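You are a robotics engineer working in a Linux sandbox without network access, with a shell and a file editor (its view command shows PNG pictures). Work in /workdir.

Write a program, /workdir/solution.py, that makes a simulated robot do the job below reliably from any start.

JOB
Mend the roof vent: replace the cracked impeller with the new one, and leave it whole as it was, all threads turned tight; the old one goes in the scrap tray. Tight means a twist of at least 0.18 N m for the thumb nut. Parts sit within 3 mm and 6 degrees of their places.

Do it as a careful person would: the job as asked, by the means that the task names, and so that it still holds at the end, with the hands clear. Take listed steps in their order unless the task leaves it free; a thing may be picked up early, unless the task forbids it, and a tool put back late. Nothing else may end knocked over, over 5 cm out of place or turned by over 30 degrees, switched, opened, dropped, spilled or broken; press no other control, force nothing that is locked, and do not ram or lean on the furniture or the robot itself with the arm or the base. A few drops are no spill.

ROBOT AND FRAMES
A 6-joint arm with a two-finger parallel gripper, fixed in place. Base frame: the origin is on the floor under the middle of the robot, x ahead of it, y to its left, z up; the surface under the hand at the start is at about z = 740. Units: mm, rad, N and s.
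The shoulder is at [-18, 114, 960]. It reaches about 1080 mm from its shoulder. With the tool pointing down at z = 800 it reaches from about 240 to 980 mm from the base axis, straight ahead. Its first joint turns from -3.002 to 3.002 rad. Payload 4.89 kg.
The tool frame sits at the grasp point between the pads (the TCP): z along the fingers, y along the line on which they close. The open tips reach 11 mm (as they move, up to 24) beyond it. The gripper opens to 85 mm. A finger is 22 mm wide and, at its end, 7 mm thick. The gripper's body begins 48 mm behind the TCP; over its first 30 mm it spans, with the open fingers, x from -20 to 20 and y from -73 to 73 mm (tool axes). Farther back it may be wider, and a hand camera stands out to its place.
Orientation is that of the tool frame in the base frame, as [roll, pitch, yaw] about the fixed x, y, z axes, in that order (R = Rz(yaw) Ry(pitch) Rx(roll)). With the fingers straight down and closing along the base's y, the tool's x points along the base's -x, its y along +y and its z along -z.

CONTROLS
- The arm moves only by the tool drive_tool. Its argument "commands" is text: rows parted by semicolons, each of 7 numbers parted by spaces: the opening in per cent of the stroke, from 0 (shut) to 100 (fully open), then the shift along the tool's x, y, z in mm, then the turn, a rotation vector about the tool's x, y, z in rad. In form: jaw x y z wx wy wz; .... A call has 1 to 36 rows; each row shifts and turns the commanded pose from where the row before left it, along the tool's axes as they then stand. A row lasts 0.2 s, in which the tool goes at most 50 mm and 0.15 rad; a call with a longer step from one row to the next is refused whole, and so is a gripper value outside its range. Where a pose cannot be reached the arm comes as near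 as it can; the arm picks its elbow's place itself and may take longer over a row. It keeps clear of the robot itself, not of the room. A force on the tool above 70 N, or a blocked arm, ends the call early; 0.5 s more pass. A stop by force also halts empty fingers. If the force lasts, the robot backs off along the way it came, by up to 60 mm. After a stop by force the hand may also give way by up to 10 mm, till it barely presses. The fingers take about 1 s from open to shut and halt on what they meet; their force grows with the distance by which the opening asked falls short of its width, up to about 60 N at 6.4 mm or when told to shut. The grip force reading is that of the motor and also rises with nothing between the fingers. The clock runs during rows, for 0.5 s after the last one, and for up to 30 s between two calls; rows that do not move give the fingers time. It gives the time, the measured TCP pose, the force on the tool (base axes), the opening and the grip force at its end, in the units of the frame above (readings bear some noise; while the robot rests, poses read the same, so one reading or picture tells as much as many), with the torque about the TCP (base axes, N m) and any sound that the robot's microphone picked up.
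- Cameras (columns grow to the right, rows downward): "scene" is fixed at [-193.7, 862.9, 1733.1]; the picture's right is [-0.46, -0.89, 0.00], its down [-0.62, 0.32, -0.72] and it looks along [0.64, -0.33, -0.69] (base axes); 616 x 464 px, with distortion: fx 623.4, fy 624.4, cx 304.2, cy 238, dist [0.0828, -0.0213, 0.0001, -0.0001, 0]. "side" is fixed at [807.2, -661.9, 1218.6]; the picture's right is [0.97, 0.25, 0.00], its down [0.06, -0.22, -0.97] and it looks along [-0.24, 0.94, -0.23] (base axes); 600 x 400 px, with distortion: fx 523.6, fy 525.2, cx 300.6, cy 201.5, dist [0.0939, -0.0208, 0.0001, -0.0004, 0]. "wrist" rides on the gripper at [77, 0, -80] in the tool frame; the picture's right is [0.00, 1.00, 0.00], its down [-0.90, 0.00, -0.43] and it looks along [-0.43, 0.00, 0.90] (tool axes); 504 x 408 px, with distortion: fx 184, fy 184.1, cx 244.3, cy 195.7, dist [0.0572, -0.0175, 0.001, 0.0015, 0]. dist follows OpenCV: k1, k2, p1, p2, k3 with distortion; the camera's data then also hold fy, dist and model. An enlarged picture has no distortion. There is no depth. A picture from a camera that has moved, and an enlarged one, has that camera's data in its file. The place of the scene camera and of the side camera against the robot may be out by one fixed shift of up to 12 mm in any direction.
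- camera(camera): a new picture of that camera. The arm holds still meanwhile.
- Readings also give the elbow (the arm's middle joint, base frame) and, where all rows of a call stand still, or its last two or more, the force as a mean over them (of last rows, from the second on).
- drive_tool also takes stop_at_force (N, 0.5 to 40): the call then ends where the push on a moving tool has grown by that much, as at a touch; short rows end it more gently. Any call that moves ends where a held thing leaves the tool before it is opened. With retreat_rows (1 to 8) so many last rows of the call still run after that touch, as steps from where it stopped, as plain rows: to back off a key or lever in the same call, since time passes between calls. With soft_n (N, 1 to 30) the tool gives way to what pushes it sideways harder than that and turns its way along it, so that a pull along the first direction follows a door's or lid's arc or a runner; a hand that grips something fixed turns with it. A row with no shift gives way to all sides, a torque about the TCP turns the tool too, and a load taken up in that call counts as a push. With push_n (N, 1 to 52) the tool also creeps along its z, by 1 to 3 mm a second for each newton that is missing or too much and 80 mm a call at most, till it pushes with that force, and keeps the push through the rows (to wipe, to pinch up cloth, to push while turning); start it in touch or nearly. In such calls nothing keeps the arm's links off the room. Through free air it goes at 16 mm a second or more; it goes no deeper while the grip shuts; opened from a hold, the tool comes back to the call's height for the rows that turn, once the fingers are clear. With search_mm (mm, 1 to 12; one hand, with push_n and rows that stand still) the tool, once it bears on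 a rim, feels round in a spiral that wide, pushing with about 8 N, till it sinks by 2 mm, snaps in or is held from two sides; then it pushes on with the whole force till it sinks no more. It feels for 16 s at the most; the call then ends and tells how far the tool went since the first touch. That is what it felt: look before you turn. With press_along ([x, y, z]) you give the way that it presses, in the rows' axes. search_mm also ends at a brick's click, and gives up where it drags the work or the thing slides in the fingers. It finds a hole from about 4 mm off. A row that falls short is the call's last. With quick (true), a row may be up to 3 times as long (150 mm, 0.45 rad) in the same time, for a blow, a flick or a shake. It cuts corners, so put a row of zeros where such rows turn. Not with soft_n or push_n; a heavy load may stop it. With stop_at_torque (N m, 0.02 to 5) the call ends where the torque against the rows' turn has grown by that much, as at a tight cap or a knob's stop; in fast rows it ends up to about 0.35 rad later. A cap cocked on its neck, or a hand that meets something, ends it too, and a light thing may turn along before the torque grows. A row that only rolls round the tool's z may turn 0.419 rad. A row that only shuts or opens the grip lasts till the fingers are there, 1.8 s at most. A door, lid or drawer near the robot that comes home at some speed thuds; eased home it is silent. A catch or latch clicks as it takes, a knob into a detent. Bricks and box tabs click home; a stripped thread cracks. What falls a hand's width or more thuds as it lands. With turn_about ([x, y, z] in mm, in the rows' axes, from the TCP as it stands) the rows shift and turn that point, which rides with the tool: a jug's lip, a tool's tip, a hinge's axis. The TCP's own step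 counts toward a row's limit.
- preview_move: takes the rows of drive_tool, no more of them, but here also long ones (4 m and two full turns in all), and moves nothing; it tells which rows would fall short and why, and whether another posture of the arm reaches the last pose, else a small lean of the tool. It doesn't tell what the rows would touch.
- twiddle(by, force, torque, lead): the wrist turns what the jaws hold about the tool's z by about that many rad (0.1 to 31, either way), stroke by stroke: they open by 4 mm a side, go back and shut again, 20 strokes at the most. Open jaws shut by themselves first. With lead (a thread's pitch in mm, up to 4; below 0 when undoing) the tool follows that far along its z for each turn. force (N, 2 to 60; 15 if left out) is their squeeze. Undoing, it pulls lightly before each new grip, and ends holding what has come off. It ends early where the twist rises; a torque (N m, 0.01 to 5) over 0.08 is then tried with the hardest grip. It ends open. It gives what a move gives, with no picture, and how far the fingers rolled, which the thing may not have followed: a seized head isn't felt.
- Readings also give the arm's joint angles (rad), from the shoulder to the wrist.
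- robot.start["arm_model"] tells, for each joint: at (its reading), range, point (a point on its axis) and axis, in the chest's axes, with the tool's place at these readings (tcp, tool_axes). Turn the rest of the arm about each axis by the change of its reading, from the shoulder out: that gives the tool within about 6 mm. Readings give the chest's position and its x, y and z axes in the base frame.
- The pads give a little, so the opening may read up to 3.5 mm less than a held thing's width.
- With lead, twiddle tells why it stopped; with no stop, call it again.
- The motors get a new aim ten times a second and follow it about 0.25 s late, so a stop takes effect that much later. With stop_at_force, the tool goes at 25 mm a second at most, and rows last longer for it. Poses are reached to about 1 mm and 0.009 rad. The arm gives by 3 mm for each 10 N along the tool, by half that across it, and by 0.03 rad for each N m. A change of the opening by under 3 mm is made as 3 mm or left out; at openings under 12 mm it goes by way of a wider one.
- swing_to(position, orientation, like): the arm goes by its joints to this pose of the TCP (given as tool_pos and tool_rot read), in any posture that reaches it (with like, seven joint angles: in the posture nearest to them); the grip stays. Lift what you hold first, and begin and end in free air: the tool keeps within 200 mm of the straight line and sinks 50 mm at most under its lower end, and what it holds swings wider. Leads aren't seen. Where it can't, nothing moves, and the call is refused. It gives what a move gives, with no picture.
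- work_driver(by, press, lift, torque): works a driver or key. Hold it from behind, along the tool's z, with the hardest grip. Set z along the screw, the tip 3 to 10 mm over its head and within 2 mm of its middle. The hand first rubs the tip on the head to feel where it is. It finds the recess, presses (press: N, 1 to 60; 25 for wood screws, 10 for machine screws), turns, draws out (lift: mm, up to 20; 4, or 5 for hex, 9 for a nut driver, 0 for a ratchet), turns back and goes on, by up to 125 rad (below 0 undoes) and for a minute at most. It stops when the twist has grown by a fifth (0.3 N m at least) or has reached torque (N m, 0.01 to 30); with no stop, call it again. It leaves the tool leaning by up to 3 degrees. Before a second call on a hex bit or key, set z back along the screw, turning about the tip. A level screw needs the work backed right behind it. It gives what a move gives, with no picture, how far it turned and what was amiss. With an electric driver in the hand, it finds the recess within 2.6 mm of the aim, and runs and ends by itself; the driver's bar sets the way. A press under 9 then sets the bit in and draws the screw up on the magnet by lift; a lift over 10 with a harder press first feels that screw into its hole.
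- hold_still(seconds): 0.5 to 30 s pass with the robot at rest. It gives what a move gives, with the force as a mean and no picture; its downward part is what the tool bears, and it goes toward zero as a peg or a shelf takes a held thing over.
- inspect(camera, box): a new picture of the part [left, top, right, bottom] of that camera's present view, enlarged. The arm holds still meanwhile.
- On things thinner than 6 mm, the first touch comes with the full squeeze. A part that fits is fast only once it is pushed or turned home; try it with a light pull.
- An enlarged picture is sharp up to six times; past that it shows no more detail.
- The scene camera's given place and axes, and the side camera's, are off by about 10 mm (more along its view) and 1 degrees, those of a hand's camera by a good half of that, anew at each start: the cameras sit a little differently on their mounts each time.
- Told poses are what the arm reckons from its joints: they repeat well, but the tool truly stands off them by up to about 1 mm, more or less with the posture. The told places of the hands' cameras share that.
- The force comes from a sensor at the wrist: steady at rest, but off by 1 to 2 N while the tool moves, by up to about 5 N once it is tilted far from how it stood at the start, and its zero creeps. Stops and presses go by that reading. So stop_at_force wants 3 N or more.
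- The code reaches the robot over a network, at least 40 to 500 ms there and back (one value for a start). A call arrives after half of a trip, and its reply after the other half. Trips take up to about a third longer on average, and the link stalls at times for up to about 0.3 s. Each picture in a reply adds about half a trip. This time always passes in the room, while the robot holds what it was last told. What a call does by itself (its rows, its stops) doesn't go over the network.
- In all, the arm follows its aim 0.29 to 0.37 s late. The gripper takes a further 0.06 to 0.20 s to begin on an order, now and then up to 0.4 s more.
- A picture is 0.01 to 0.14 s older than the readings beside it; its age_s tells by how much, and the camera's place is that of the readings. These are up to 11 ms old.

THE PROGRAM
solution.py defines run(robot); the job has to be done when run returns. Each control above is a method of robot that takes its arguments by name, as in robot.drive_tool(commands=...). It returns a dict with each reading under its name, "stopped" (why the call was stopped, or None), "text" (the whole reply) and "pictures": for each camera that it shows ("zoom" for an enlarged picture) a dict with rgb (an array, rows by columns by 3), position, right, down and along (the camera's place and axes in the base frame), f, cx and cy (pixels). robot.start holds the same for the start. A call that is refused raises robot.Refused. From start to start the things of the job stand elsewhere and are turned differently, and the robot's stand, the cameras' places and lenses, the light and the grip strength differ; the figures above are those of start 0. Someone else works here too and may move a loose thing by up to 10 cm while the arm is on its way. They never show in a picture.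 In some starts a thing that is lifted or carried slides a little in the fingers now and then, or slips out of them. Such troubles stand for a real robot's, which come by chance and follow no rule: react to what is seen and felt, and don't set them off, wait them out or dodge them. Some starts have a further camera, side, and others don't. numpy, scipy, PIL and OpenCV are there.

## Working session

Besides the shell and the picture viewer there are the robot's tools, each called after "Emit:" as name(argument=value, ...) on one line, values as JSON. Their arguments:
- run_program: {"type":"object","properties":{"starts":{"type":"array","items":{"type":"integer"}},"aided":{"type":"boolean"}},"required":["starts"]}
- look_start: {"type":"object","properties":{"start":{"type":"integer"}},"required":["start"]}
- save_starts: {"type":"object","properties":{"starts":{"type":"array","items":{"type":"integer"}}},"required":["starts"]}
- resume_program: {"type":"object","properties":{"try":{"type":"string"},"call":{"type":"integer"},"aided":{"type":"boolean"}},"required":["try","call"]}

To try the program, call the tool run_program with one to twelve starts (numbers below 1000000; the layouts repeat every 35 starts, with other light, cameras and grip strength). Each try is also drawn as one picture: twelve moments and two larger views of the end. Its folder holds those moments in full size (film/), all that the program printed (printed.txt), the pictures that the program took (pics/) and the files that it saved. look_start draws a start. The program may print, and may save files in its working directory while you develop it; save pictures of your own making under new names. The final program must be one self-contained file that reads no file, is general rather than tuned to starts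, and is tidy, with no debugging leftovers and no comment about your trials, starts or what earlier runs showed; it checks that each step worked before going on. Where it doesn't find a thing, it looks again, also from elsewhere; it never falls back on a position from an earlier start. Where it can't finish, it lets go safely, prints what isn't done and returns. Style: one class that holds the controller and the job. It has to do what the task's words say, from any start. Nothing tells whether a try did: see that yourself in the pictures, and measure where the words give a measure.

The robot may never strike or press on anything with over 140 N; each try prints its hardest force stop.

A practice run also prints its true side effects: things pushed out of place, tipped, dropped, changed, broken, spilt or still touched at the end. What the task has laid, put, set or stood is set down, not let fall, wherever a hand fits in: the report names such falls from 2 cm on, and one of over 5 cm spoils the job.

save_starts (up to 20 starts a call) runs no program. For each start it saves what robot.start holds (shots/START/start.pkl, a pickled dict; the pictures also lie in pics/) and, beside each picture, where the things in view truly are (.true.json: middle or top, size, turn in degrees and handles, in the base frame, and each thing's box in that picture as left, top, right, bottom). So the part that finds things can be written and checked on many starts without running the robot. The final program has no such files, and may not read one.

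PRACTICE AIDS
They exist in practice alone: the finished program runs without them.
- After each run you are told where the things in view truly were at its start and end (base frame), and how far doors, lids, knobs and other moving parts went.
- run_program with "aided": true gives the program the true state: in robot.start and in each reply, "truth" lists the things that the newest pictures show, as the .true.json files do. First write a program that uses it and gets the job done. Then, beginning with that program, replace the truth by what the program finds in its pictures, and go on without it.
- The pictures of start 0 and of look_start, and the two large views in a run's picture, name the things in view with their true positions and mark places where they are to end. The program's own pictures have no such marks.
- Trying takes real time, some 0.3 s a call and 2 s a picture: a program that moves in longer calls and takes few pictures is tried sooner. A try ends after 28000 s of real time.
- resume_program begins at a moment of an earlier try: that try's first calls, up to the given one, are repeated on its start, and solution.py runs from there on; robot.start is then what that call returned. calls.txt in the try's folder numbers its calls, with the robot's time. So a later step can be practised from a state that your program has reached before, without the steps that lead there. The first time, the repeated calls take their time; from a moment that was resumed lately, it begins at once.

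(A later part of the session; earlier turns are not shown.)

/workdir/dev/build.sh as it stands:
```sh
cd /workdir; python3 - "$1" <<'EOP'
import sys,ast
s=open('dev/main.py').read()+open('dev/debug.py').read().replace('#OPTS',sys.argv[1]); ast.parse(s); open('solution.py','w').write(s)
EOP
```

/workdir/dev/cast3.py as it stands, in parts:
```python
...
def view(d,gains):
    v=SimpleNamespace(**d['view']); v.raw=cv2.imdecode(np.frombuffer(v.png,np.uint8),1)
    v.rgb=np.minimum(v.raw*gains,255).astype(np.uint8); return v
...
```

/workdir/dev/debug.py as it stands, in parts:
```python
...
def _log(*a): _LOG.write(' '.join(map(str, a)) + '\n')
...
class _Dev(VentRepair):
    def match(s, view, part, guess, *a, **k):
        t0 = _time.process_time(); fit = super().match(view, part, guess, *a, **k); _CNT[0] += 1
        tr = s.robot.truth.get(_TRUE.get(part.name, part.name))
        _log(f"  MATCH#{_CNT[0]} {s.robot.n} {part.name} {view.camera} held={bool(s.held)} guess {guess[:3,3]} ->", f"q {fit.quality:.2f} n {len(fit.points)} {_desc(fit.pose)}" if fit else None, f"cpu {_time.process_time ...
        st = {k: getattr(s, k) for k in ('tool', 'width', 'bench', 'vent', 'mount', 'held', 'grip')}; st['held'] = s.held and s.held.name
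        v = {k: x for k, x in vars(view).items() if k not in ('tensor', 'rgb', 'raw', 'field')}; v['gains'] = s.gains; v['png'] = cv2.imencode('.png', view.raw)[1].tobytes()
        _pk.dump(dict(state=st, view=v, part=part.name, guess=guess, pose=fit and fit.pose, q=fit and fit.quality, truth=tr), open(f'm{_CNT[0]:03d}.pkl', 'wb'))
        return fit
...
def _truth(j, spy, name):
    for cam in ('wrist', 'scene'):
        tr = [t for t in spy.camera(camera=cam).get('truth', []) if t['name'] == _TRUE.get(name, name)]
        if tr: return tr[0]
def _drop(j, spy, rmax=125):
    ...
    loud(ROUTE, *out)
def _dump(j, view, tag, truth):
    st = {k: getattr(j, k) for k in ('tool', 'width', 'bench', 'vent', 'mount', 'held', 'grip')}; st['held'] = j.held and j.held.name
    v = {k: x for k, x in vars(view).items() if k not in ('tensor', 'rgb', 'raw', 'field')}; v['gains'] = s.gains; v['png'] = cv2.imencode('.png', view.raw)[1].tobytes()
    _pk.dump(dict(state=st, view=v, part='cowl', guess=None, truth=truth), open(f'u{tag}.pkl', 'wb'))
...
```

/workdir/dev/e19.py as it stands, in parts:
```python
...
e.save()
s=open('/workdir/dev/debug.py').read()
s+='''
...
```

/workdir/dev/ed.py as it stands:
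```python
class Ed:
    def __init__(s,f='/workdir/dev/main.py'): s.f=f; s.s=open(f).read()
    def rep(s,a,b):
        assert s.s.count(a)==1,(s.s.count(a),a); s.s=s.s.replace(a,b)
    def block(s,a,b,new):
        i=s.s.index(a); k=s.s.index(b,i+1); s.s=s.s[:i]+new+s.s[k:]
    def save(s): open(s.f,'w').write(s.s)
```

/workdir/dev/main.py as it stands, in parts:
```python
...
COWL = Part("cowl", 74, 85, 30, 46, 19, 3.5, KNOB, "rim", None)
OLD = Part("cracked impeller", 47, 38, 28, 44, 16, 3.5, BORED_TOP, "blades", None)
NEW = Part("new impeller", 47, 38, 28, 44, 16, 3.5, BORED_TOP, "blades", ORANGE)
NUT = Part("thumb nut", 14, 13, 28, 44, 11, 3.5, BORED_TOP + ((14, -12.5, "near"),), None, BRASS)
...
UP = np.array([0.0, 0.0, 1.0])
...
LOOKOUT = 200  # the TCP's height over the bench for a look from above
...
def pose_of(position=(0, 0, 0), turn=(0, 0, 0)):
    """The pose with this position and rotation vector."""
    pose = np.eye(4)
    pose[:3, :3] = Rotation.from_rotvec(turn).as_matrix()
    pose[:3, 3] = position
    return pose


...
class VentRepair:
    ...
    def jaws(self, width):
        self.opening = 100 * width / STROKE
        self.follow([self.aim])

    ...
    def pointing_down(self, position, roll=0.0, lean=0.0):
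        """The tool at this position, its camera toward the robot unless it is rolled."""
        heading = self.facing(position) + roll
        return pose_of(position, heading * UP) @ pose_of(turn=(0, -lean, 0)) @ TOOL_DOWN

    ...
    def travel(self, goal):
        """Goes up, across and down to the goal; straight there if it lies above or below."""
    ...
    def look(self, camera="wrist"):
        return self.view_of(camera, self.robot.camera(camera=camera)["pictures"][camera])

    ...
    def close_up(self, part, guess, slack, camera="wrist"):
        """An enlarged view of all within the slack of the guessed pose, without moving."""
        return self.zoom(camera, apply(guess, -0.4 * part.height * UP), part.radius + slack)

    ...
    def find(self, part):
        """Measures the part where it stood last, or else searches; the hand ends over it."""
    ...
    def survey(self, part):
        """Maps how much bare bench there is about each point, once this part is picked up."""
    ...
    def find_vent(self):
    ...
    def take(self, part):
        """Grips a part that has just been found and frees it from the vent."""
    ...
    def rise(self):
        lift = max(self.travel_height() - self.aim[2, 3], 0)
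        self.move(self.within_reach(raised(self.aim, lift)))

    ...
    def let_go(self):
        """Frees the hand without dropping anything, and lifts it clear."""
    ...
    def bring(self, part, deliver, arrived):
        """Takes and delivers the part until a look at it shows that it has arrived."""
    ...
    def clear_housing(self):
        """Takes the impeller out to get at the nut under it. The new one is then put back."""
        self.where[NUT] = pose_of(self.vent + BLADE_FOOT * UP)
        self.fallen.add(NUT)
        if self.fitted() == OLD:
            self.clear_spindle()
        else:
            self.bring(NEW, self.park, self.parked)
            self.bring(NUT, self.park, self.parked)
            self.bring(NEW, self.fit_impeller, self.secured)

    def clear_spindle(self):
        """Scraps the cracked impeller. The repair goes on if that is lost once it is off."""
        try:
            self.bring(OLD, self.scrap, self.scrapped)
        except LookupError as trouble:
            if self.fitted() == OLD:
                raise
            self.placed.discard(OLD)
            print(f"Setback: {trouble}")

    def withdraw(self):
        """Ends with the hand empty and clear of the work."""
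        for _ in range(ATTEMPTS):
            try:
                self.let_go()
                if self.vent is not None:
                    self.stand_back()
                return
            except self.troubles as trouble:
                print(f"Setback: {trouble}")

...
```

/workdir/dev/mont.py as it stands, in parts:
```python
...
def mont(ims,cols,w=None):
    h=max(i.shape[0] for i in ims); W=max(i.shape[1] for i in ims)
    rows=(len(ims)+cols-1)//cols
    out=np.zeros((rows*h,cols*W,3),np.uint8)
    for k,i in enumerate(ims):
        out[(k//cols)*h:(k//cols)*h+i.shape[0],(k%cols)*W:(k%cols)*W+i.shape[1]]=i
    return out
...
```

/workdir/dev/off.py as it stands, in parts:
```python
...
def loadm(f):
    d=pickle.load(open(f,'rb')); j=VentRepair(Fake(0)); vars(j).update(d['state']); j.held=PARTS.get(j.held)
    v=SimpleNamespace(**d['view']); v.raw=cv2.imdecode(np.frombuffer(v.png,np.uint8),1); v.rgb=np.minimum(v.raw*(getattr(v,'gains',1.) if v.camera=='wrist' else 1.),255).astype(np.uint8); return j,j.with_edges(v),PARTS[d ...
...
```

View /tmp/m.png

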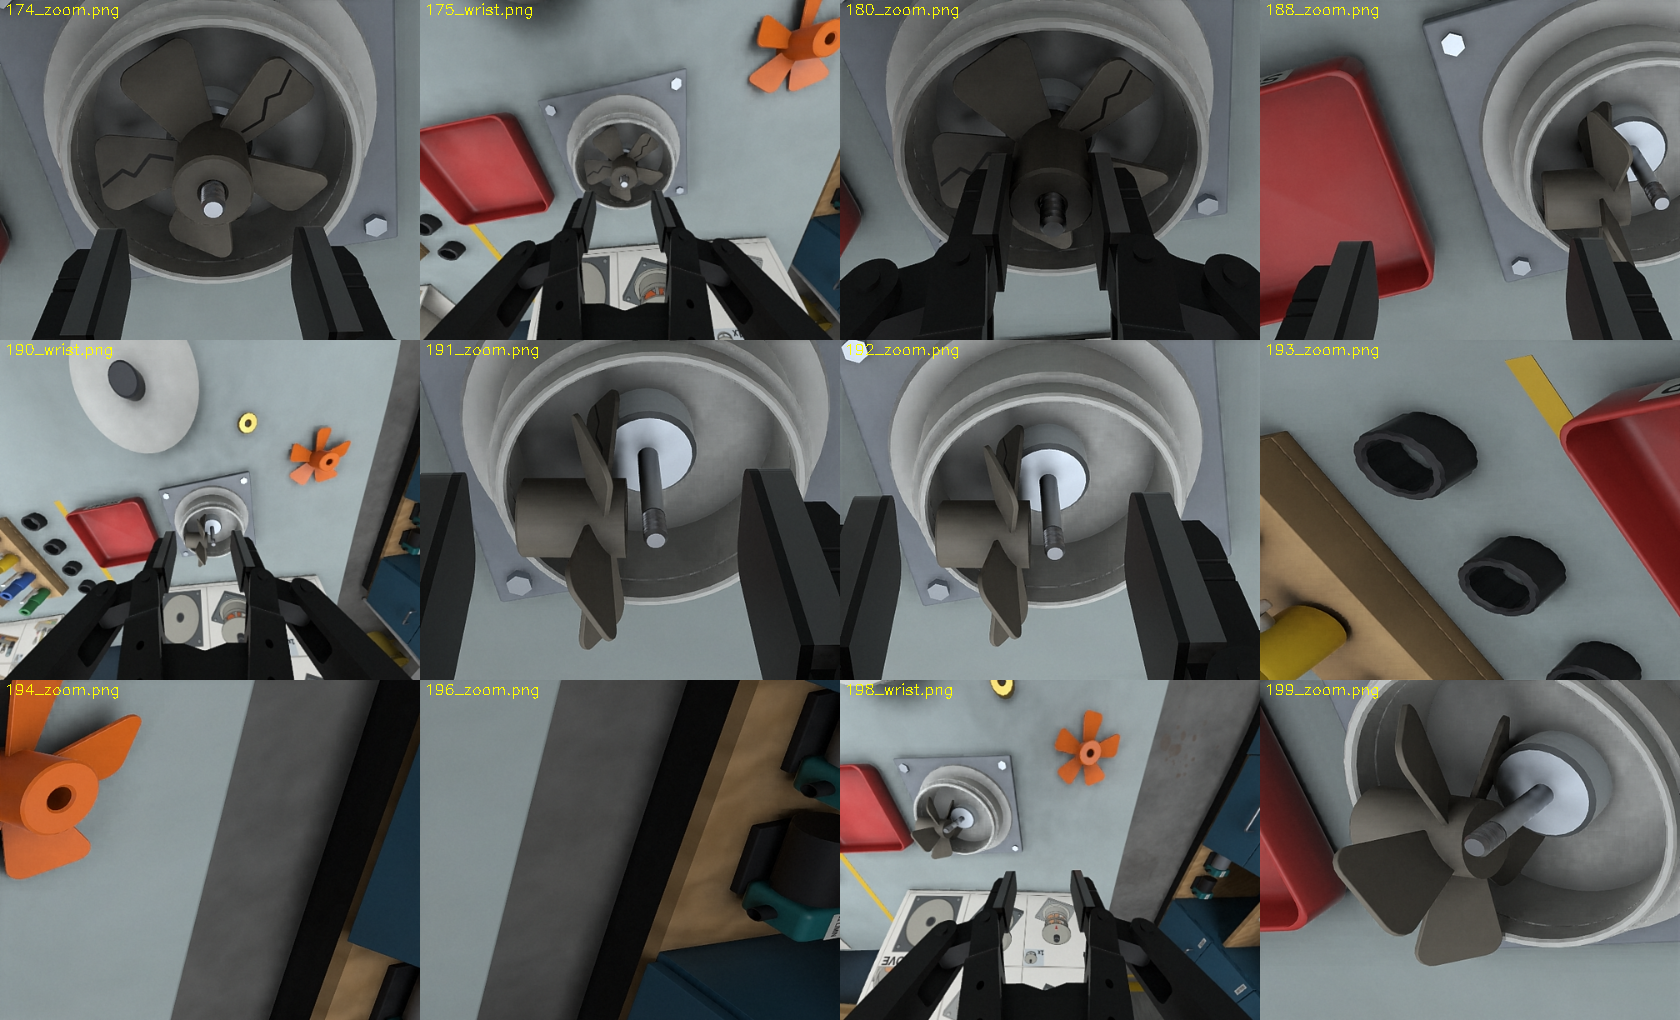

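```bash
cd /workdir; python3 - <<'E'
import sys; sys.path.insert(0,'dev')
from ed import Ed
e=Ed()
e.block('    def clear_spindle(self):','    def withdraw(self):','')
e.rep('''            self.clear_spindle()
        else:''','''            self.bring(OLD, self.scrap, self.scrapped)
        else:''')
e.rep('''            self.clear_spindle()
''','''            self.bring(OLD, self.scrap, self.scrapped)
''')
e.save()
d=Ed('/workdir/dev/debug.py')
d.rep("""v['gains'] = s.gains; v['png'] = cv2.imencode('.png', view.raw)[1].tobytes()
    _pk.dump(dict(state=st, view=v, part='cowl', guess=None, truth=truth)""","""v['gains'] = j.gains; v['png'] = cv2.imencode('.png', view.raw)[1].tobytes()
    _pk.dump(dict(state=st, view=v, part=name, guess=guess, truth=truth)""")
d.rep("def _dump(j, view, tag, truth):","def _dump(j, view, tag, truth, name='cowl', guess=None):")
d.s+='''
def tumbles(j, spy):
    global print
    loud = print
    def quiet(*a, **k): _log('PRINT', *a)
    print = quiet
    j.find_vent(); j.bring(COWL, j.park, j.parked); j.bring(NUT, j.park, j.parked)
    part = OLD if spy.rng.random() < 0.5 else NEW
    if part == NEW: j.bring(OLD, j.scrap, j.scrapped)
    out = [part.name[:3]]
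    for n in range(MAXDROP):
        try: j.let_go(); j.survey(part); j.find(part); j.take(part); j.rise(); t = _drop(j, spy)
        except RuntimeError as e: out.append(str(e)[-22:]); t = _truth(j, spy, part.name)
        except LookupError as e: out.append('LOST'); t = _truth(j, spy, part.name); t['tilt'] += 1000
        rel = np.array(t['centre']) - j.vent; out.append(f"r{norm(rel[:2]):.0f}/z{rel[2]:.0f}/{t['tilt']}")
        if t['tilt'] > 42:
            guess = j.where[part]; j.jaws(part.gape)
            j.travel(j.pointing_down((*guess[:2, 3], j.bench + LOOKOUT)) @ pose_of((60, 0, 0)))
            _dump(j, j.close_up(part, guess, 45), 'S', t, part.name, guess); _dump(j, j.look(), 'L', t, part.name, guess)
            guess = pose_of(np.array(t['centre']) + 15 * UP)
            for n, roll in enumerate((-2, 0, 2)):
                j.travel(j.pointing_down((*guess[:2, 3], j.bench + 165), roll))
                _dump(j, j.close_up(part, guess, 20), f'C{n}', t, part.name, guess)
            break
    loud(*out)
'''
d.save()
E
cp dev/main.py dev/main_v14.py; sh dev/build.sh "EXP='tumbles'; MAXDROP=10"; grep -n "clear_spindle" dev/*.py | grep -v main_v
```

```text
dev/e15.py:43:e.block('''    def withdraw(self):''','''        for _ in range(ATTEMPTS):''','''    def clear_spindle(self):
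dev/e15.py:58:''','''            self.clear_spindle()
dev/e15.py:65:def run(robot):''','''            self.clear_spindle()
dev/e19.py:9:e.block('''    def bring_nut(self''','''    def clear_spindle''','''    def bring_nut(self, deliver, arrived):
dev/e19.py:37:            self.clear_spindle()
```

Emit:
run_program(starts=[278,279,280,281,282,283,284,285,286,287,288,289], aided=true)

```text
start 278: the program ran to its end; ended at 690 s after 413 calls; force stops 0; side effects: none; picture: runs/061_start278/film.png
truly, at the start (base frame, mm): new impeller middle [438.0, 734.0, 759.0], turned 28.0 degrees; vent cowl middle [598.0, 647.0, 831.0], turned -45.0 degrees; cracked impeller middle [598.0, 646.0, 795.0], turned -45.0 degrees; scrap top [725.0, 506.0, 744.0], turned -45.0 degrees
truly, at the end (base frame, mm): new impeller middle [553.0, 530.0, 762.0], turned -30.0 degrees; thumb nut middle [453.0, 563.0, 747.0], turned -36.0 degrees; vent cowl middle [510.0, 424.0, 782.0], turned -45.0 degrees; cracked impeller middle [727.0, 498.0, 763.0], turned -57.0 degrees; scrap top [726.0, 505.0, 744.0], turned -45.0 degrees; scrap tray middle [726.0, 505.0, 755.0], turned -45.0 degrees; lock collar middle [792.0, 354.0, 748.0], turned -45.0 degrees; lock collar middle [839.0, 400.0, 748.0], turned -45.0 degrees; leaflet middle [796.0, 810.0, 873.0], turned -28.0 degrees; lock collar middle [885.0, 447.0, 748.0], turned -45.0 degrees; red valve middle [851.0, 300.0, 779.0], turned -45.0 degrees; yellow valve middle [890.0, 338.0, 779.0], turned -45.0 degrees; lock collar middle [932.0, 494.0, 748.0], turned -45.0 degrees; blue valve middle [928.0, 376.0, 779.0], turned -45.0 degrees; valve holder middle [912.0, 361.0, 751.0], turned -45.0 degrees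; green valve middle [966.0, 414.0, 779.0], turned -45.0 degrees
[413 t689.5] new r31/z67/25 r140/z24/12 r356/z19/0 r29/z67/25 r1/z55/0 r111/z26/13 r1/z55/0 r132/z19/0 r125/z22/160

start 279: the program ran to its end; ended at 502 s after 266 calls; force stops 0; side effects: none; picture: runs/061_start279/film.png
truly, at the start (base frame, mm): new impeller middle [488.0, 707.0, 759.0], turned 69.0 degrees; vent cowl middle [597.0, 577.0, 831.0], turned -45.0 degrees; cracked impeller middle [598.0, 576.0, 795.0], turned -45.0 degrees; scrap top [725.0, 435.0, 744.0], turned -45.0 degrees
truly, at the end (base frame, mm): new impeller middle [411.0, 550.0, 759.0], turned -120.0 degrees; thumb nut middle [367.0, 626.0, 747.0], turned -120.0 degrees; vent cowl middle [420.0, 428.0, 782.0], turned -45.0 degrees; cracked impeller middle [726.0, 431.0, 763.0], turned -58.0 degrees; scrap top [725.0, 435.0, 744.0], turned -45.0 degrees; leaflet middle [705.0, 767.0, 873.0], turned -40.0 degrees; scrap tray middle [725.0, 435.0, 755.0], turned -45.0 degrees
[266 t502.2] new r195/z20/0 r187/z20/180

start 280: the program ran to its end; ended at 473 s after 249 calls; force stops 0; side effects: none; picture: runs/061_start280/film.png
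truly, at the start (base frame, mm): new impeller middle [462.0, 475.0, 759.0], turned -95.0 degrees; vent cowl middle [598.0, 576.0, 831.0], turned -45.0 degrees; cracked impeller middle [598.0, 575.0, 795.0], turned -45.0 degrees; scrap top [725.0, 435.0, 744.0], turned -45.0 degrees
truly, at the end (base frame, mm): new impeller middle [468.0, 460.0, 759.0], turned -92.0 degrees; thumb nut middle [469.0, 677.0, 747.0], turned -146.0 degrees; vent cowl middle [538.0, 317.0, 782.0], turned -45.0 degrees; cracked impeller middle [418.0, 642.0, 759.0], turned 13.0 degrees; scrap top [725.0, 435.0, 744.0], turned -45.0 degrees; leaflet middle [789.0, 722.0, 873.0], turned -51.0 degrees; scrap tray middle [725.0, 435.0, 755.0], turned -45.0 degrees
[249 t472.1] cra r30/z68/34 r158/z20/0 r191/z20/180

start 281: the program ran to its end; ended at 295 s after 160 calls; force stops 0; side effects: rv worn was dropped, not set down; picture: runs/061_start281/film.png
truly, at the start (base frame, mm): new impeller middle [357.0, 739.0, 759.0], turned -54.0 degrees; vent cowl middle [491.0, 612.0, 831.0], turned -45.0 degrees; cracked impeller middle [492.0, 611.0, 795.0], turned -45.0 degrees; scrap top [619.0, 470.0, 744.0], turned -45.0 degrees; red valve middle [745.0, 264.0, 779.0], turned -45.0 degrees; lock collar middle [686.0, 318.0, 748.0], turned -45.0 degrees
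truly, at the end (base frame, mm): new impeller middle [357.0, 739.0, 759.0], turned -54.0 degrees; thumb nut middle [349.0, 528.0, 747.0], turned -36.0 degrees; vent cowl middle [407.0, 385.0, 782.0], turned -45.0 degrees; cracked impeller middle [279.0, 443.0, 759.0], turned -3.0 degrees; scrap top [619.0, 470.0, 744.0], turned -45.0 degrees; scrap tray middle [619.0, 470.0, 755.0], turned -45.0 degrees
[160 t295.0] cra r272/z19/180

start 282: the program ran to its end; ended at 513 s after 318 calls; force stops 0; side effects: none; picture: runs/061_start282/film.png
truly, at the start (base frame, mm): new impeller middle [538.0, 726.0, 759.0], turned 45.0 degrees; vent cowl middle [704.0, 612.0, 831.0], turned -45.0 degrees; cracked impeller middle [705.0, 611.0, 795.0], turned -45.0 degrees; scrap top [831.0, 470.0, 744.0], turned -45.0 degrees
truly, at the end (base frame, mm): new impeller middle [538.0, 726.0, 759.0], turned 45.0 degrees; thumb nut middle [524.0, 563.0, 747.0], turned -34.0 degrees; vent cowl middle [572.0, 420.0, 782.0], turned -45.0 degrees; cracked impeller middle [687.0, 583.0, 807.0], turned -67.0 degrees; scrap top [831.0, 470.0, 744.0], turned -45.0 degrees; scrap tray middle [831.0, 470.0, 755.0], turned -45.0 degrees; leaflet middle [930.0, 728.0, 873.0], turned -50.0 degrees; lock collar middle [945.0, 365.0, 748.0], turned -45.0 degrees; lock collar middle [898.0, 318.0, 748.0], turned -45.0 degrees; lock collar middle [991.0, 412.0, 748.0], turned -45.0 degrees; lock collar middle [1038.0, 458.0, 748.0], turned -45.0 degrees; yellow valve middle [996.0, 303.0, 779.0], turned -45.0 degrees; red valve middle [957.0, 264.0, 779.0], turned -45.0 degrees; blue valve middle [1034.0, 341.0, 779.0], turned -45.0 degrees; valve holder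 middle [1018.0, 325.0, 751.0], turned -45.0 degrees
[318 t512.5] cra r33/z67/26 LOST r33/z67/1026

start 283: the program ran to its end; ended at 413 s after 227 calls; force stops 0; side effects: none; picture: runs/061_start283/film.png
truly, at the start (base frame, mm): new impeller middle [410.0, 746.0, 759.0], turned 128.0 degrees; vent cowl middle [562.0, 682.0, 831.0], turned -45.0 degrees; cracked impeller middle [563.0, 681.0, 795.0], turned -45.0 degrees; scrap top [689.0, 541.0, 744.0], turned -45.0 degrees
truly, at the end (base frame, mm): new impeller middle [357.0, 633.0, 762.0], turned 152.0 degrees; thumb nut middle [422.0, 595.0, 747.0], turned -26.0 degrees; vent cowl middle [479.0, 454.0, 782.0], turned -41.0 degrees; cracked impeller middle [691.0, 537.0, 763.0], turned -58.0 degrees; scrap top [689.0, 541.0, 744.0], turned -45.0 degrees; scrap tray middle [689.0, 541.0, 755.0], turned -45.0 degrees
[227 t412.9] new r211/z21/139

start 284: the program ran to its end; ended at 353 s after 184 calls; force stops 0; side effects: none; picture: runs/061_start284/film.png
truly, at the start (base frame, mm): new impeller middle [558.0, 758.0, 759.0], turned 161.0 degrees; vent cowl middle [703.0, 612.0, 831.0], turned -45.0 degrees; cracked impeller middle [704.0, 611.0, 795.0], turned -45.0 degrees; scrap top [831.0, 471.0, 744.0], turned -45.0 degrees
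truly, at the end (base frame, mm): new impeller middle [558.0, 758.0, 759.0], turned 161.0 degrees; thumb nut middle [548.0, 540.0, 747.0], turned -38.0 degrees; vent cowl middle [595.0, 400.0, 782.0], turned -45.0 degrees; cracked impeller middle [678.0, 613.0, 798.0], turned -90.0 degrees; scrap top [831.0, 471.0, 744.0], turned -45.0 degrees; scrap tray middle [831.0, 471.0, 755.0], turned -45.0 degrees; leaflet middle [872.0, 865.0, 873.0], turned -41.0 degrees; lock collar middle [945.0, 365.0, 748.0], turned -45.0 degrees; lock collar middle [898.0, 319.0, 748.0], turned -45.0 degrees; lock collar middle [991.0, 412.0, 748.0], turned -45.0 degrees; lock collar middle [1038.0, 459.0, 748.0], turned -45.0 degrees
[184 t352.3] cra r32/z67/26 r25/z58/97

start 285: the program ran to its end; ended at 491 s after 246 calls; force stops 0; side effects: none; picture: runs/061_start285/film.png
truly, at the start (base frame, mm): new impeller middle [450.0, 483.0, 759.0], turned 97.0 degrees; vent cowl middle [668.0, 506.0, 831.0], turned -45.0 degrees; cracked impeller middle [669.0, 505.0, 795.0], turned -45.0 degrees; scrap top [795.0, 364.0, 744.0], turned -45.0 degrees
truly, at the end (base frame, mm): new impeller middle [450.0, 483.0, 759.0], turned 97.0 degrees; thumb nut middle [582.0, 592.0, 747.0], turned -37.0 degrees; vent cowl middle [541.0, 314.0, 782.0], turned -45.0 degrees; cracked impeller middle [679.0, 476.0, 808.0], turned -62.0 degrees; scrap top [795.0, 364.0, 744.0], turned -45.0 degrees; scrap tray middle [795.0, 364.0, 755.0], turned -45.0 degrees; leaflet middle [861.0, 673.0, 873.0], turned -45.0 degrees; lock collar middle [909.0, 259.0, 748.0], turned -45.0 degrees; lock collar middle [863.0, 212.0, 748.0], turned -45.0 degrees; lock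 collar middle [956.0, 306.0, 748.0], turned -45.0 degrees; lock collar middle [1003.0, 353.0, 748.0], turned -45.0 degrees; yellow valve middle [960.0, 197.0, 779.0], turned -45.0 degrees; blue valve middle [998.0, 235.0, 779.0], turned -45.0 degrees; red valve middle [922.0, 159.0, 779.0], turned -45.0 degrees; valve holder middle [983.0, 220.0, 751.0], turned -45.0 degrees; green valve middle [1037.0, 273.0, 779.0], turned -45.0 degrees
CRASH RuntimeError('the cracked impeller did not get to its place') ['tumbles', 'bring', 'bring']

start 286: the program ran to its end; ended at 366 s after 188 calls; force stops 0; side effects: none; picture: runs/061_start286/film.png
truly, at the start (base frame, mm): new impeller middle [510.0, 721.0, 759.0], turned -9.0 degrees; vent cowl middle [668.0, 647.0, 831.0], turned -45.0 degrees; cracked impeller middle [669.0, 646.0, 795.0], turned -45.0 degrees; scrap top [795.0, 506.0, 744.0], turned -45.0 degrees
truly, at the end (base frame, mm): new impeller middle [660.0, 617.0, 800.0], turned -30.0 degrees; thumb nut middle [493.0, 595.0, 747.0], turned -34.0 degrees; vent cowl middle [544.0, 451.0, 782.0], turned -45.0 degrees; cracked impeller middle [798.0, 503.0, 763.0], turned -57.0 degrees; scrap top [795.0, 506.0, 744.0], turned -45.0 degrees; scrap tray middle [795.0, 506.0, 755.0], turned -45.0 degrees; leaflet middle [846.0, 834.0, 873.0], turned -34.0 degrees; lock collar middle [909.0, 400.0, 748.0], turned -45.0 degrees; lock collar middle [863.0, 354.0, 748.0], turned -45.0 degrees; lock collar middle [956.0, 447.0, 748.0], turned -45.0 degrees; lock collar middle [1003.0, 494.0, 748.0], turned -45.0 degrees; yellow valve middle [960.0, 338.0, 779.0], turned -45.0 degrees; red valve middle [922.0, 300.0, 779.0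], turned -45.0 degrees; blue valve middle [998.0, 376.0, 779.0], turned -45.0 degrees; valve holder middle [983.0, 361.0, 751.0], turned -45.0 degrees; green valve middle [1037.0, 414.0, 779.0], turned -45.0 degrees
[188 t365.0] new r31/z60/92

start 287: the program ran to its end; ended at 371 s after 187 calls; force stops 0; side effects: none; picture: runs/061_start287/film.png
truly, at the start (base frame, mm): new impeller middle [509.0, 692.0, 759.0], turned 0.0 degrees; vent cowl middle [704.0, 612.0, 831.0], turned -45.0 degrees; cracked impeller middle [705.0, 611.0, 795.0], turned -45.0 degrees; scrap top [831.0, 470.0, 744.0], turned -45.0 degrees
truly, at the end (base frame, mm): new impeller middle [703.0, 587.0, 799.0], turned 12.0 degrees; thumb nut middle [536.0, 553.0, 747.0], turned -35.0 degrees; vent cowl middle [580.0, 416.0, 782.0], turned -44.0 degrees; cracked impeller middle [833.0, 466.0, 763.0], turned -57.0 degrees; scrap top [831.0, 470.0, 744.0], turned -45.0 degrees; scrap tray middle [831.0, 470.0, 755.0], turned -45.0 degrees; leaflet middle [904.0, 826.0, 873.0], turned -50.0 degrees; lock collar middle [945.0, 365.0, 748.0], turned -45.0 degrees; lock collar middle [898.0, 318.0, 748.0], turned -45.0 degrees; lock collar middle [991.0, 412.0, 748.0], turned -45.0 degrees; lock collar middle [1038.0, 458.0, 748.0], turned -45.0 degrees; yellow valve middle [996.0, 303.0, 779.0], turned -45.0 degrees; red valve middle [957.0, 264.0, 779.0], turned -45.0 degrees; blue valve middle [1034.0, 341.0, 779.0], turned -45.0 degrees; valve holder middle [1018.0, 325.0, 751.0], turned -45.0 degrees; green valve middle [1072.0, 379.0, 779.0], turned -45.0 degrees
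[187 t369.9] new r25/z59/97

start 288: the program ran to its end; ended at 321 s after 186 calls; force stops 0; side effects: none; picture: runs/061_start288/film.png
truly, at the start (base frame, mm): new impeller middle [529.0, 698.0, 759.0], turned 96.0 degrees; vent cowl middle [704.0, 612.0, 831.0], turned -45.0 degrees; cracked impeller middle [705.0, 611.0, 795.0], turned -45.0 degrees; scrap top [831.0, 470.0, 744.0], turned -45.0 degrees
truly, at the end (base frame, mm): new impeller middle [673.0, 453.0, 759.0], turned -28.0 degrees; thumb nut middle [519.0, 571.0, 747.0], turned -33.0 degrees; vent cowl middle [559.0, 431.0, 782.0], turned -45.0 degrees; cracked impeller middle [833.0, 466.0, 763.0], turned -57.0 degrees; scrap top [831.0, 470.0, 744.0], turned -45.0 degrees; scrap tray middle [831.0, 470.0, 755.0], turned -45.0 degrees; lock collar middle [898.0, 318.0, 748.0], turned -45.0 degrees; lock collar middle [945.0, 365.0, 748.0], turned -45.0 degrees; lock collar middle [991.0, 412.0, 748.0], turned -45.0 degrees; red valve middle [957.0, 264.0, 779.0], turned -45.0 degrees; yellow valve middle [996.0, 303.0, 779.0], turned -45.0 degrees; leaflet middle [824.0, 806.0, 873.0], turned -39.0 degrees; lock collar middle [1038.0, 458.0, 748.0], turned -45.0 degrees; blue valve middle [1034.0, 341.0, 779.0], turned -45.0 degrees; valve holder middle [1018.0, 325.0, 751.0], turned -45.0 degrees; green valve middle [1072.0, 379.0, 779.0], turned -45.0 degrees
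[186 t321.0] new r162/z18/180

start 289: the program ran to its end; ended at 323 s after 182 calls; force stops 0; side effects: none; picture: runs/061_start289/film.png
truly, at the start (base frame, mm): new impeller middle [538.0, 690.0, 759.0], turned 29.0 degrees; vent cowl middle [704.0, 612.0, 831.0], turned -45.0 degrees; cracked impeller middle [705.0, 611.0, 795.0], turned -45.0 degrees; scrap top [831.0, 470.0, 744.0], turned -45.0 degrees
truly, at the end (base frame, mm): new impeller middle [535.0, 693.0, 759.0], turned -7.0 degrees; thumb nut middle [524.0, 569.0, 747.0], turned -13.0 degrees; vent cowl middle [560.0, 432.0, 782.0], turned -45.0 degrees; cracked impeller middle [502.0, 637.0, 763.0], turned -102.0 degrees; scrap top [831.0, 470.0, 744.0], turned -45.0 degrees; scrap tray middle [831.0, 470.0, 755.0], turned -45.0 degrees; leaflet middle [929.0, 779.0, 873.0], turned -51.0 degrees
[182 t322.9] cra ped out of the fingers r0/z55/0 r204/z23/146
```

```bash
cd /workdir; python3 - <<'E'
import sys; sys.path.insert(0,'dev')
from off import *
ims=[]
for r in sorted(glob.glob('runs/061_start*')):
    for tag in ('S','C1'):
        f=f'{r}/u{tag}.pkl'
        try: j,v,part,d=loadm(f)
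        except FileNotFoundError: continue
        im=cv2.resize(v.rgb[:,:,::-1].copy(),(315,255)); cv2.putText(im,f"{r[-3:]} {tag} {d['truth']['tilt']}",(4,14),0,0.5,(0,255,255),1); ims.append(im)
print(d['truth'])
cv2.imwrite('/tmp/m.png',mont(ims,6))
E
grep -n "PRINT\|BRING" runs/061_start285/log.txt | tail -24 | cut -c1-150; grep "MATCH\|TAKE" runs/061_start285/log.txt | tail -14 | cut -c1-250;  echo; grep "MATCH\|TAKE\|PRINT" runs/061_start282/log.txt | awk '/DROP/{f=1} f' | head -14 | cut -c1-250
```

```text
{'name': 'cracked impeller', 'centre': [502.0, 637.0, 763.0], 'size': [89.0, 93.0, 38.0], 'yaw': -102.0, 'tilt': 146, 'foot_top_z': [720.0, 806.0]}
24:==== BRING cowl park call 21
50:==== BRING thumb nut park call 43
134:PRINT Setback: the thumb nut slipped out of the fingers
145:==== BRING cracked impeller scrap call 130
162:PRINT Setback: the cracked impeller slipped out of the fingers
176:PRINT Taking the cracked impeller again
180:PRINT Setback: the fingers met something on their way to the cracked impeller
190:PRINT Taking the cracked impeller again
194:PRINT Setback: the fingers met something on their way to the cracked impeller
204:PRINT Taking the cracked impeller again
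208:PRINT Setback: the fingers met something on their way to the cracked impeller
218:PRINT Taking the cracked impeller again
222:PRINT Setback: the fingers met something on their way to the cracked impeller
232:PRINT Taking the cracked impeller again
236:PRINT Setback: the fingers met something on their way to the cracked impeller
246:PRINT Taking the cracked impeller again
250:PRINT Setback: the fingers met something on their way to the cracked impeller
260:PRINT Taking the cracked impeller again
264:PRINT Setback: the fingers met something on their way to the cracked impeller
274:PRINT Taking the cracked impeller again
278:PRINT Setback: the fingers met something on their way to the cracked impeller
288:PRINT Taking the cracked impeller again
297:    _log('==== BRING', part.name, deliver.__name__, 'call', s.robot.n); return super().bring(part, deliver, *a)
  MATCH#32 197 cracked impeller wrist held=False guess [676.54 486.97 823.62] -> q 0.67 n 173 [676.51 487.08 823.26] tilt 33.1 yaw 7.4 cpu 1.6 TRUE [679.0, 476.0] 854.0 tilt 33 yaw -62.0
  MATCH#33 201 cracked impeller wrist held=False guess [676.51 487.08 823.26] -> q 0.83 n 174 [676.65 486.99 823.4 ] tilt 33.4 yaw 7.2 cpu 0.5 TRUE [679.0, 476.0] 854.0 tilt 33 yaw -62.0
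  TAKE cracked impeller  [676.65 486.99 823.4 ] tilt 33.4 yaw 7.2
  MATCH#34 208 cracked impeller wrist held=False guess [676.65 486.99 823.4 ] -> q 0.65 n 172 [676.17 486.8  824.1 ] tilt 33.0 yaw 7.7 cpu 1.6 TRUE [679.0, 476.0] 854.0 tilt 33 yaw -62.0
  MATCH#35 212 cracked impeller wrist held=False guess [676.17 486.8  824.1 ] -> q 0.82 n 170 [676.81 486.91 823.41] tilt 33.3 yaw 7.2 cpu 0.4 TRUE [679.0, 476.0] 854.0 tilt 33 yaw -62.0
  TAKE cracked impeller  [676.81 486.91 823.41] tilt 33.3 yaw 7.2
  MATCH#36 219 cracked impeller wrist held=False guess [676.81 486.91 823.41] -> q 0.69 n 177 [676.51 487.02 823.76] tilt 33.1 yaw 7.6 cpu 1.5 TRUE [679.0, 476.0] 854.0 tilt 33 yaw -62.0
  MATCH#37 223 cracked impeller wrist held=False guess [676.51 487.02 823.76] -> q 0.83 n 175 [676.86 486.75 823.53] tilt 33.3 yaw 7.1 cpu 0.4 TRUE [679.0, 476.0] 854.0 tilt 33 yaw -62.0
  TAKE cracked impeller  [676.86 486.75 823.53] tilt 33.3 yaw 7.1
  MATCH#38 230 cracked impeller wrist held=False guess [676.86 486.75 823.53] -> q 0.66 n 175 [676.27 486.77 824.22] tilt 33.0 yaw 7.6 cpu 1.5 TRUE [679.0, 476.0] 854.0 tilt 33 yaw -62.0
  MATCH#39 234 cracked impeller wrist held=False guess [676.27 486.77 824.22] -> q 0.82 n 168 [676.62 487.18 823.76] tilt 33.4 yaw 7.2 cpu 0.4 TRUE [679.0, 476.0] 854.0 tilt 33 yaw -62.0
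  TAKE cracked impeller  [676.62 487.18 823.76] tilt 33.4 yaw 7.2
  MATCH#40 241 cracked impeller wrist held=False guess [676.62 487.18 823.76] -> q 0.67 n 173 [676.47 487.08 823.66] tilt 33.0 yaw 7.5 cpu 1.5 TRUE [679.0, 476.0] 854.0 tilt 33 yaw -62.0
  MATCH#41 245 cracked impeller wrist held=False guess [676.47 487.08 823.66] -> q 0.83 n 169 [676.67 486.81 823.34] tilt 33.4 yaw 7.2 cpu 0.4 TRUE [679.0, 476.0] 854.0 tilt 33 yaw -62.0

PRINT DROP cracked impeller ('out', np.int64(2)) -> r 33 z 67 tilt 26
  MATCH#21 157 cracked impeller wrist held=False guess [617.64 547.92 777.8 ] -> None cpu 1.6 TRUE [687.0, 583.0] 846.0 tilt 26 yaw -67.0
  MATCH#22 160 cracked impeller wrist held=False guess [683.58 591.26 777.8 ] -> q 0.71 n 187 [693.54 586.89 824.74] tilt 25.7 yaw 5.5 cpu 1.6 TRUE [687.0, 583.0] 846.0 tilt 26 yaw -67.0
  MATCH#23 162 cracked impeller wrist held=False guess [693.54 586.89 824.74] -> None cpu 1.6 TRUE [687.0, 583.0] 846.0 tilt 26 yaw -67.0
  MATCH#24 163 cracked impeller wrist held=False guess [703.58 611.26 813.8 ] -> q 0.69 n 175 [693.37 586.93 824.99] tilt 25.6 yaw 5.7 cpu 1.7 TRUE [687.0, 583.0] 846.0 tilt 26 yaw -67.0
  MATCH#25 165 cracked impeller wrist held=False guess [693.37 586.93 824.99] -> None cpu 1.7 TRUE [687.0, 583.0] 846.0 tilt 26 yaw -67.0
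  MATCH#26 166 cracked impeller wrist held=False guess [731.58 635.26 777.8 ] -> q 0.69 n 171 [693.92 587.28 824.07] tilt 25.7 yaw 5.3 cpu 1.6 TRUE [687.0, 583.0] 846.0 tilt 26 yaw -67.0
  MATCH#27 168 cracked impeller wrist held=False guess [693.92 587.28 824.07] -> None cpu 1.7 TRUE [687.0, 583.0] 846.0 tilt 26 yaw -67.0
  MATCH#28 169 cracked impeller wrist held=False guess [891.58 355.26 777.8 ] -> None cpu 1.8 TRUE [687.0, 583.0] 846.0 tilt 26 yaw -67.0
  MATCH#29 170 cracked impeller wrist held=False guess [543.58 923.26 777.8 ] -> None cpu 1.6 TRUE [687.0, 583.0] 846.0 tilt 26 yaw -67.0
  MATCH#30 173 cracked impeller wrist held=False guess [663.58 599.26 777.8 ] -> q 0.83 n 179 [694.45 587.46 823.27] tilt 25.8 yaw 5.1 cpu 1.3 TRUE [687.0, 583.0] 846.0 tilt 26 yaw -67.0
  MATCH#31 175 cracked impeller wrist held=False guess [694.45 587.46 823.27] -> q 0.58 n 146 [725.27 647.73 841.19] tilt 40.8 yaw -28.8 cpu 1.6 TRUE [687.0, 583.0] 846.0 tilt 26 yaw -67.0
  MATCH#32 176 cracked impeller wrist held=False guess [703.58 611.26 813.8 ] -> q 0.75 n 189 [693.3  586.74 825.13] tilt 25.6 yaw 5.7 cpu 1.6 TRUE [687.0, 583.0] 846.0 tilt 26 yaw -67.0
  MATCH#33 178 cracked impeller wrist held=False guess [693.3  586.74 825.13] -> q 0.57 n 136 [712.66 628.5  859.99] tilt 40.3 yaw 13.1 cpu 1.6 TRUE [687.0, 583.0] 846.0 tilt 26 yaw -67.0
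```

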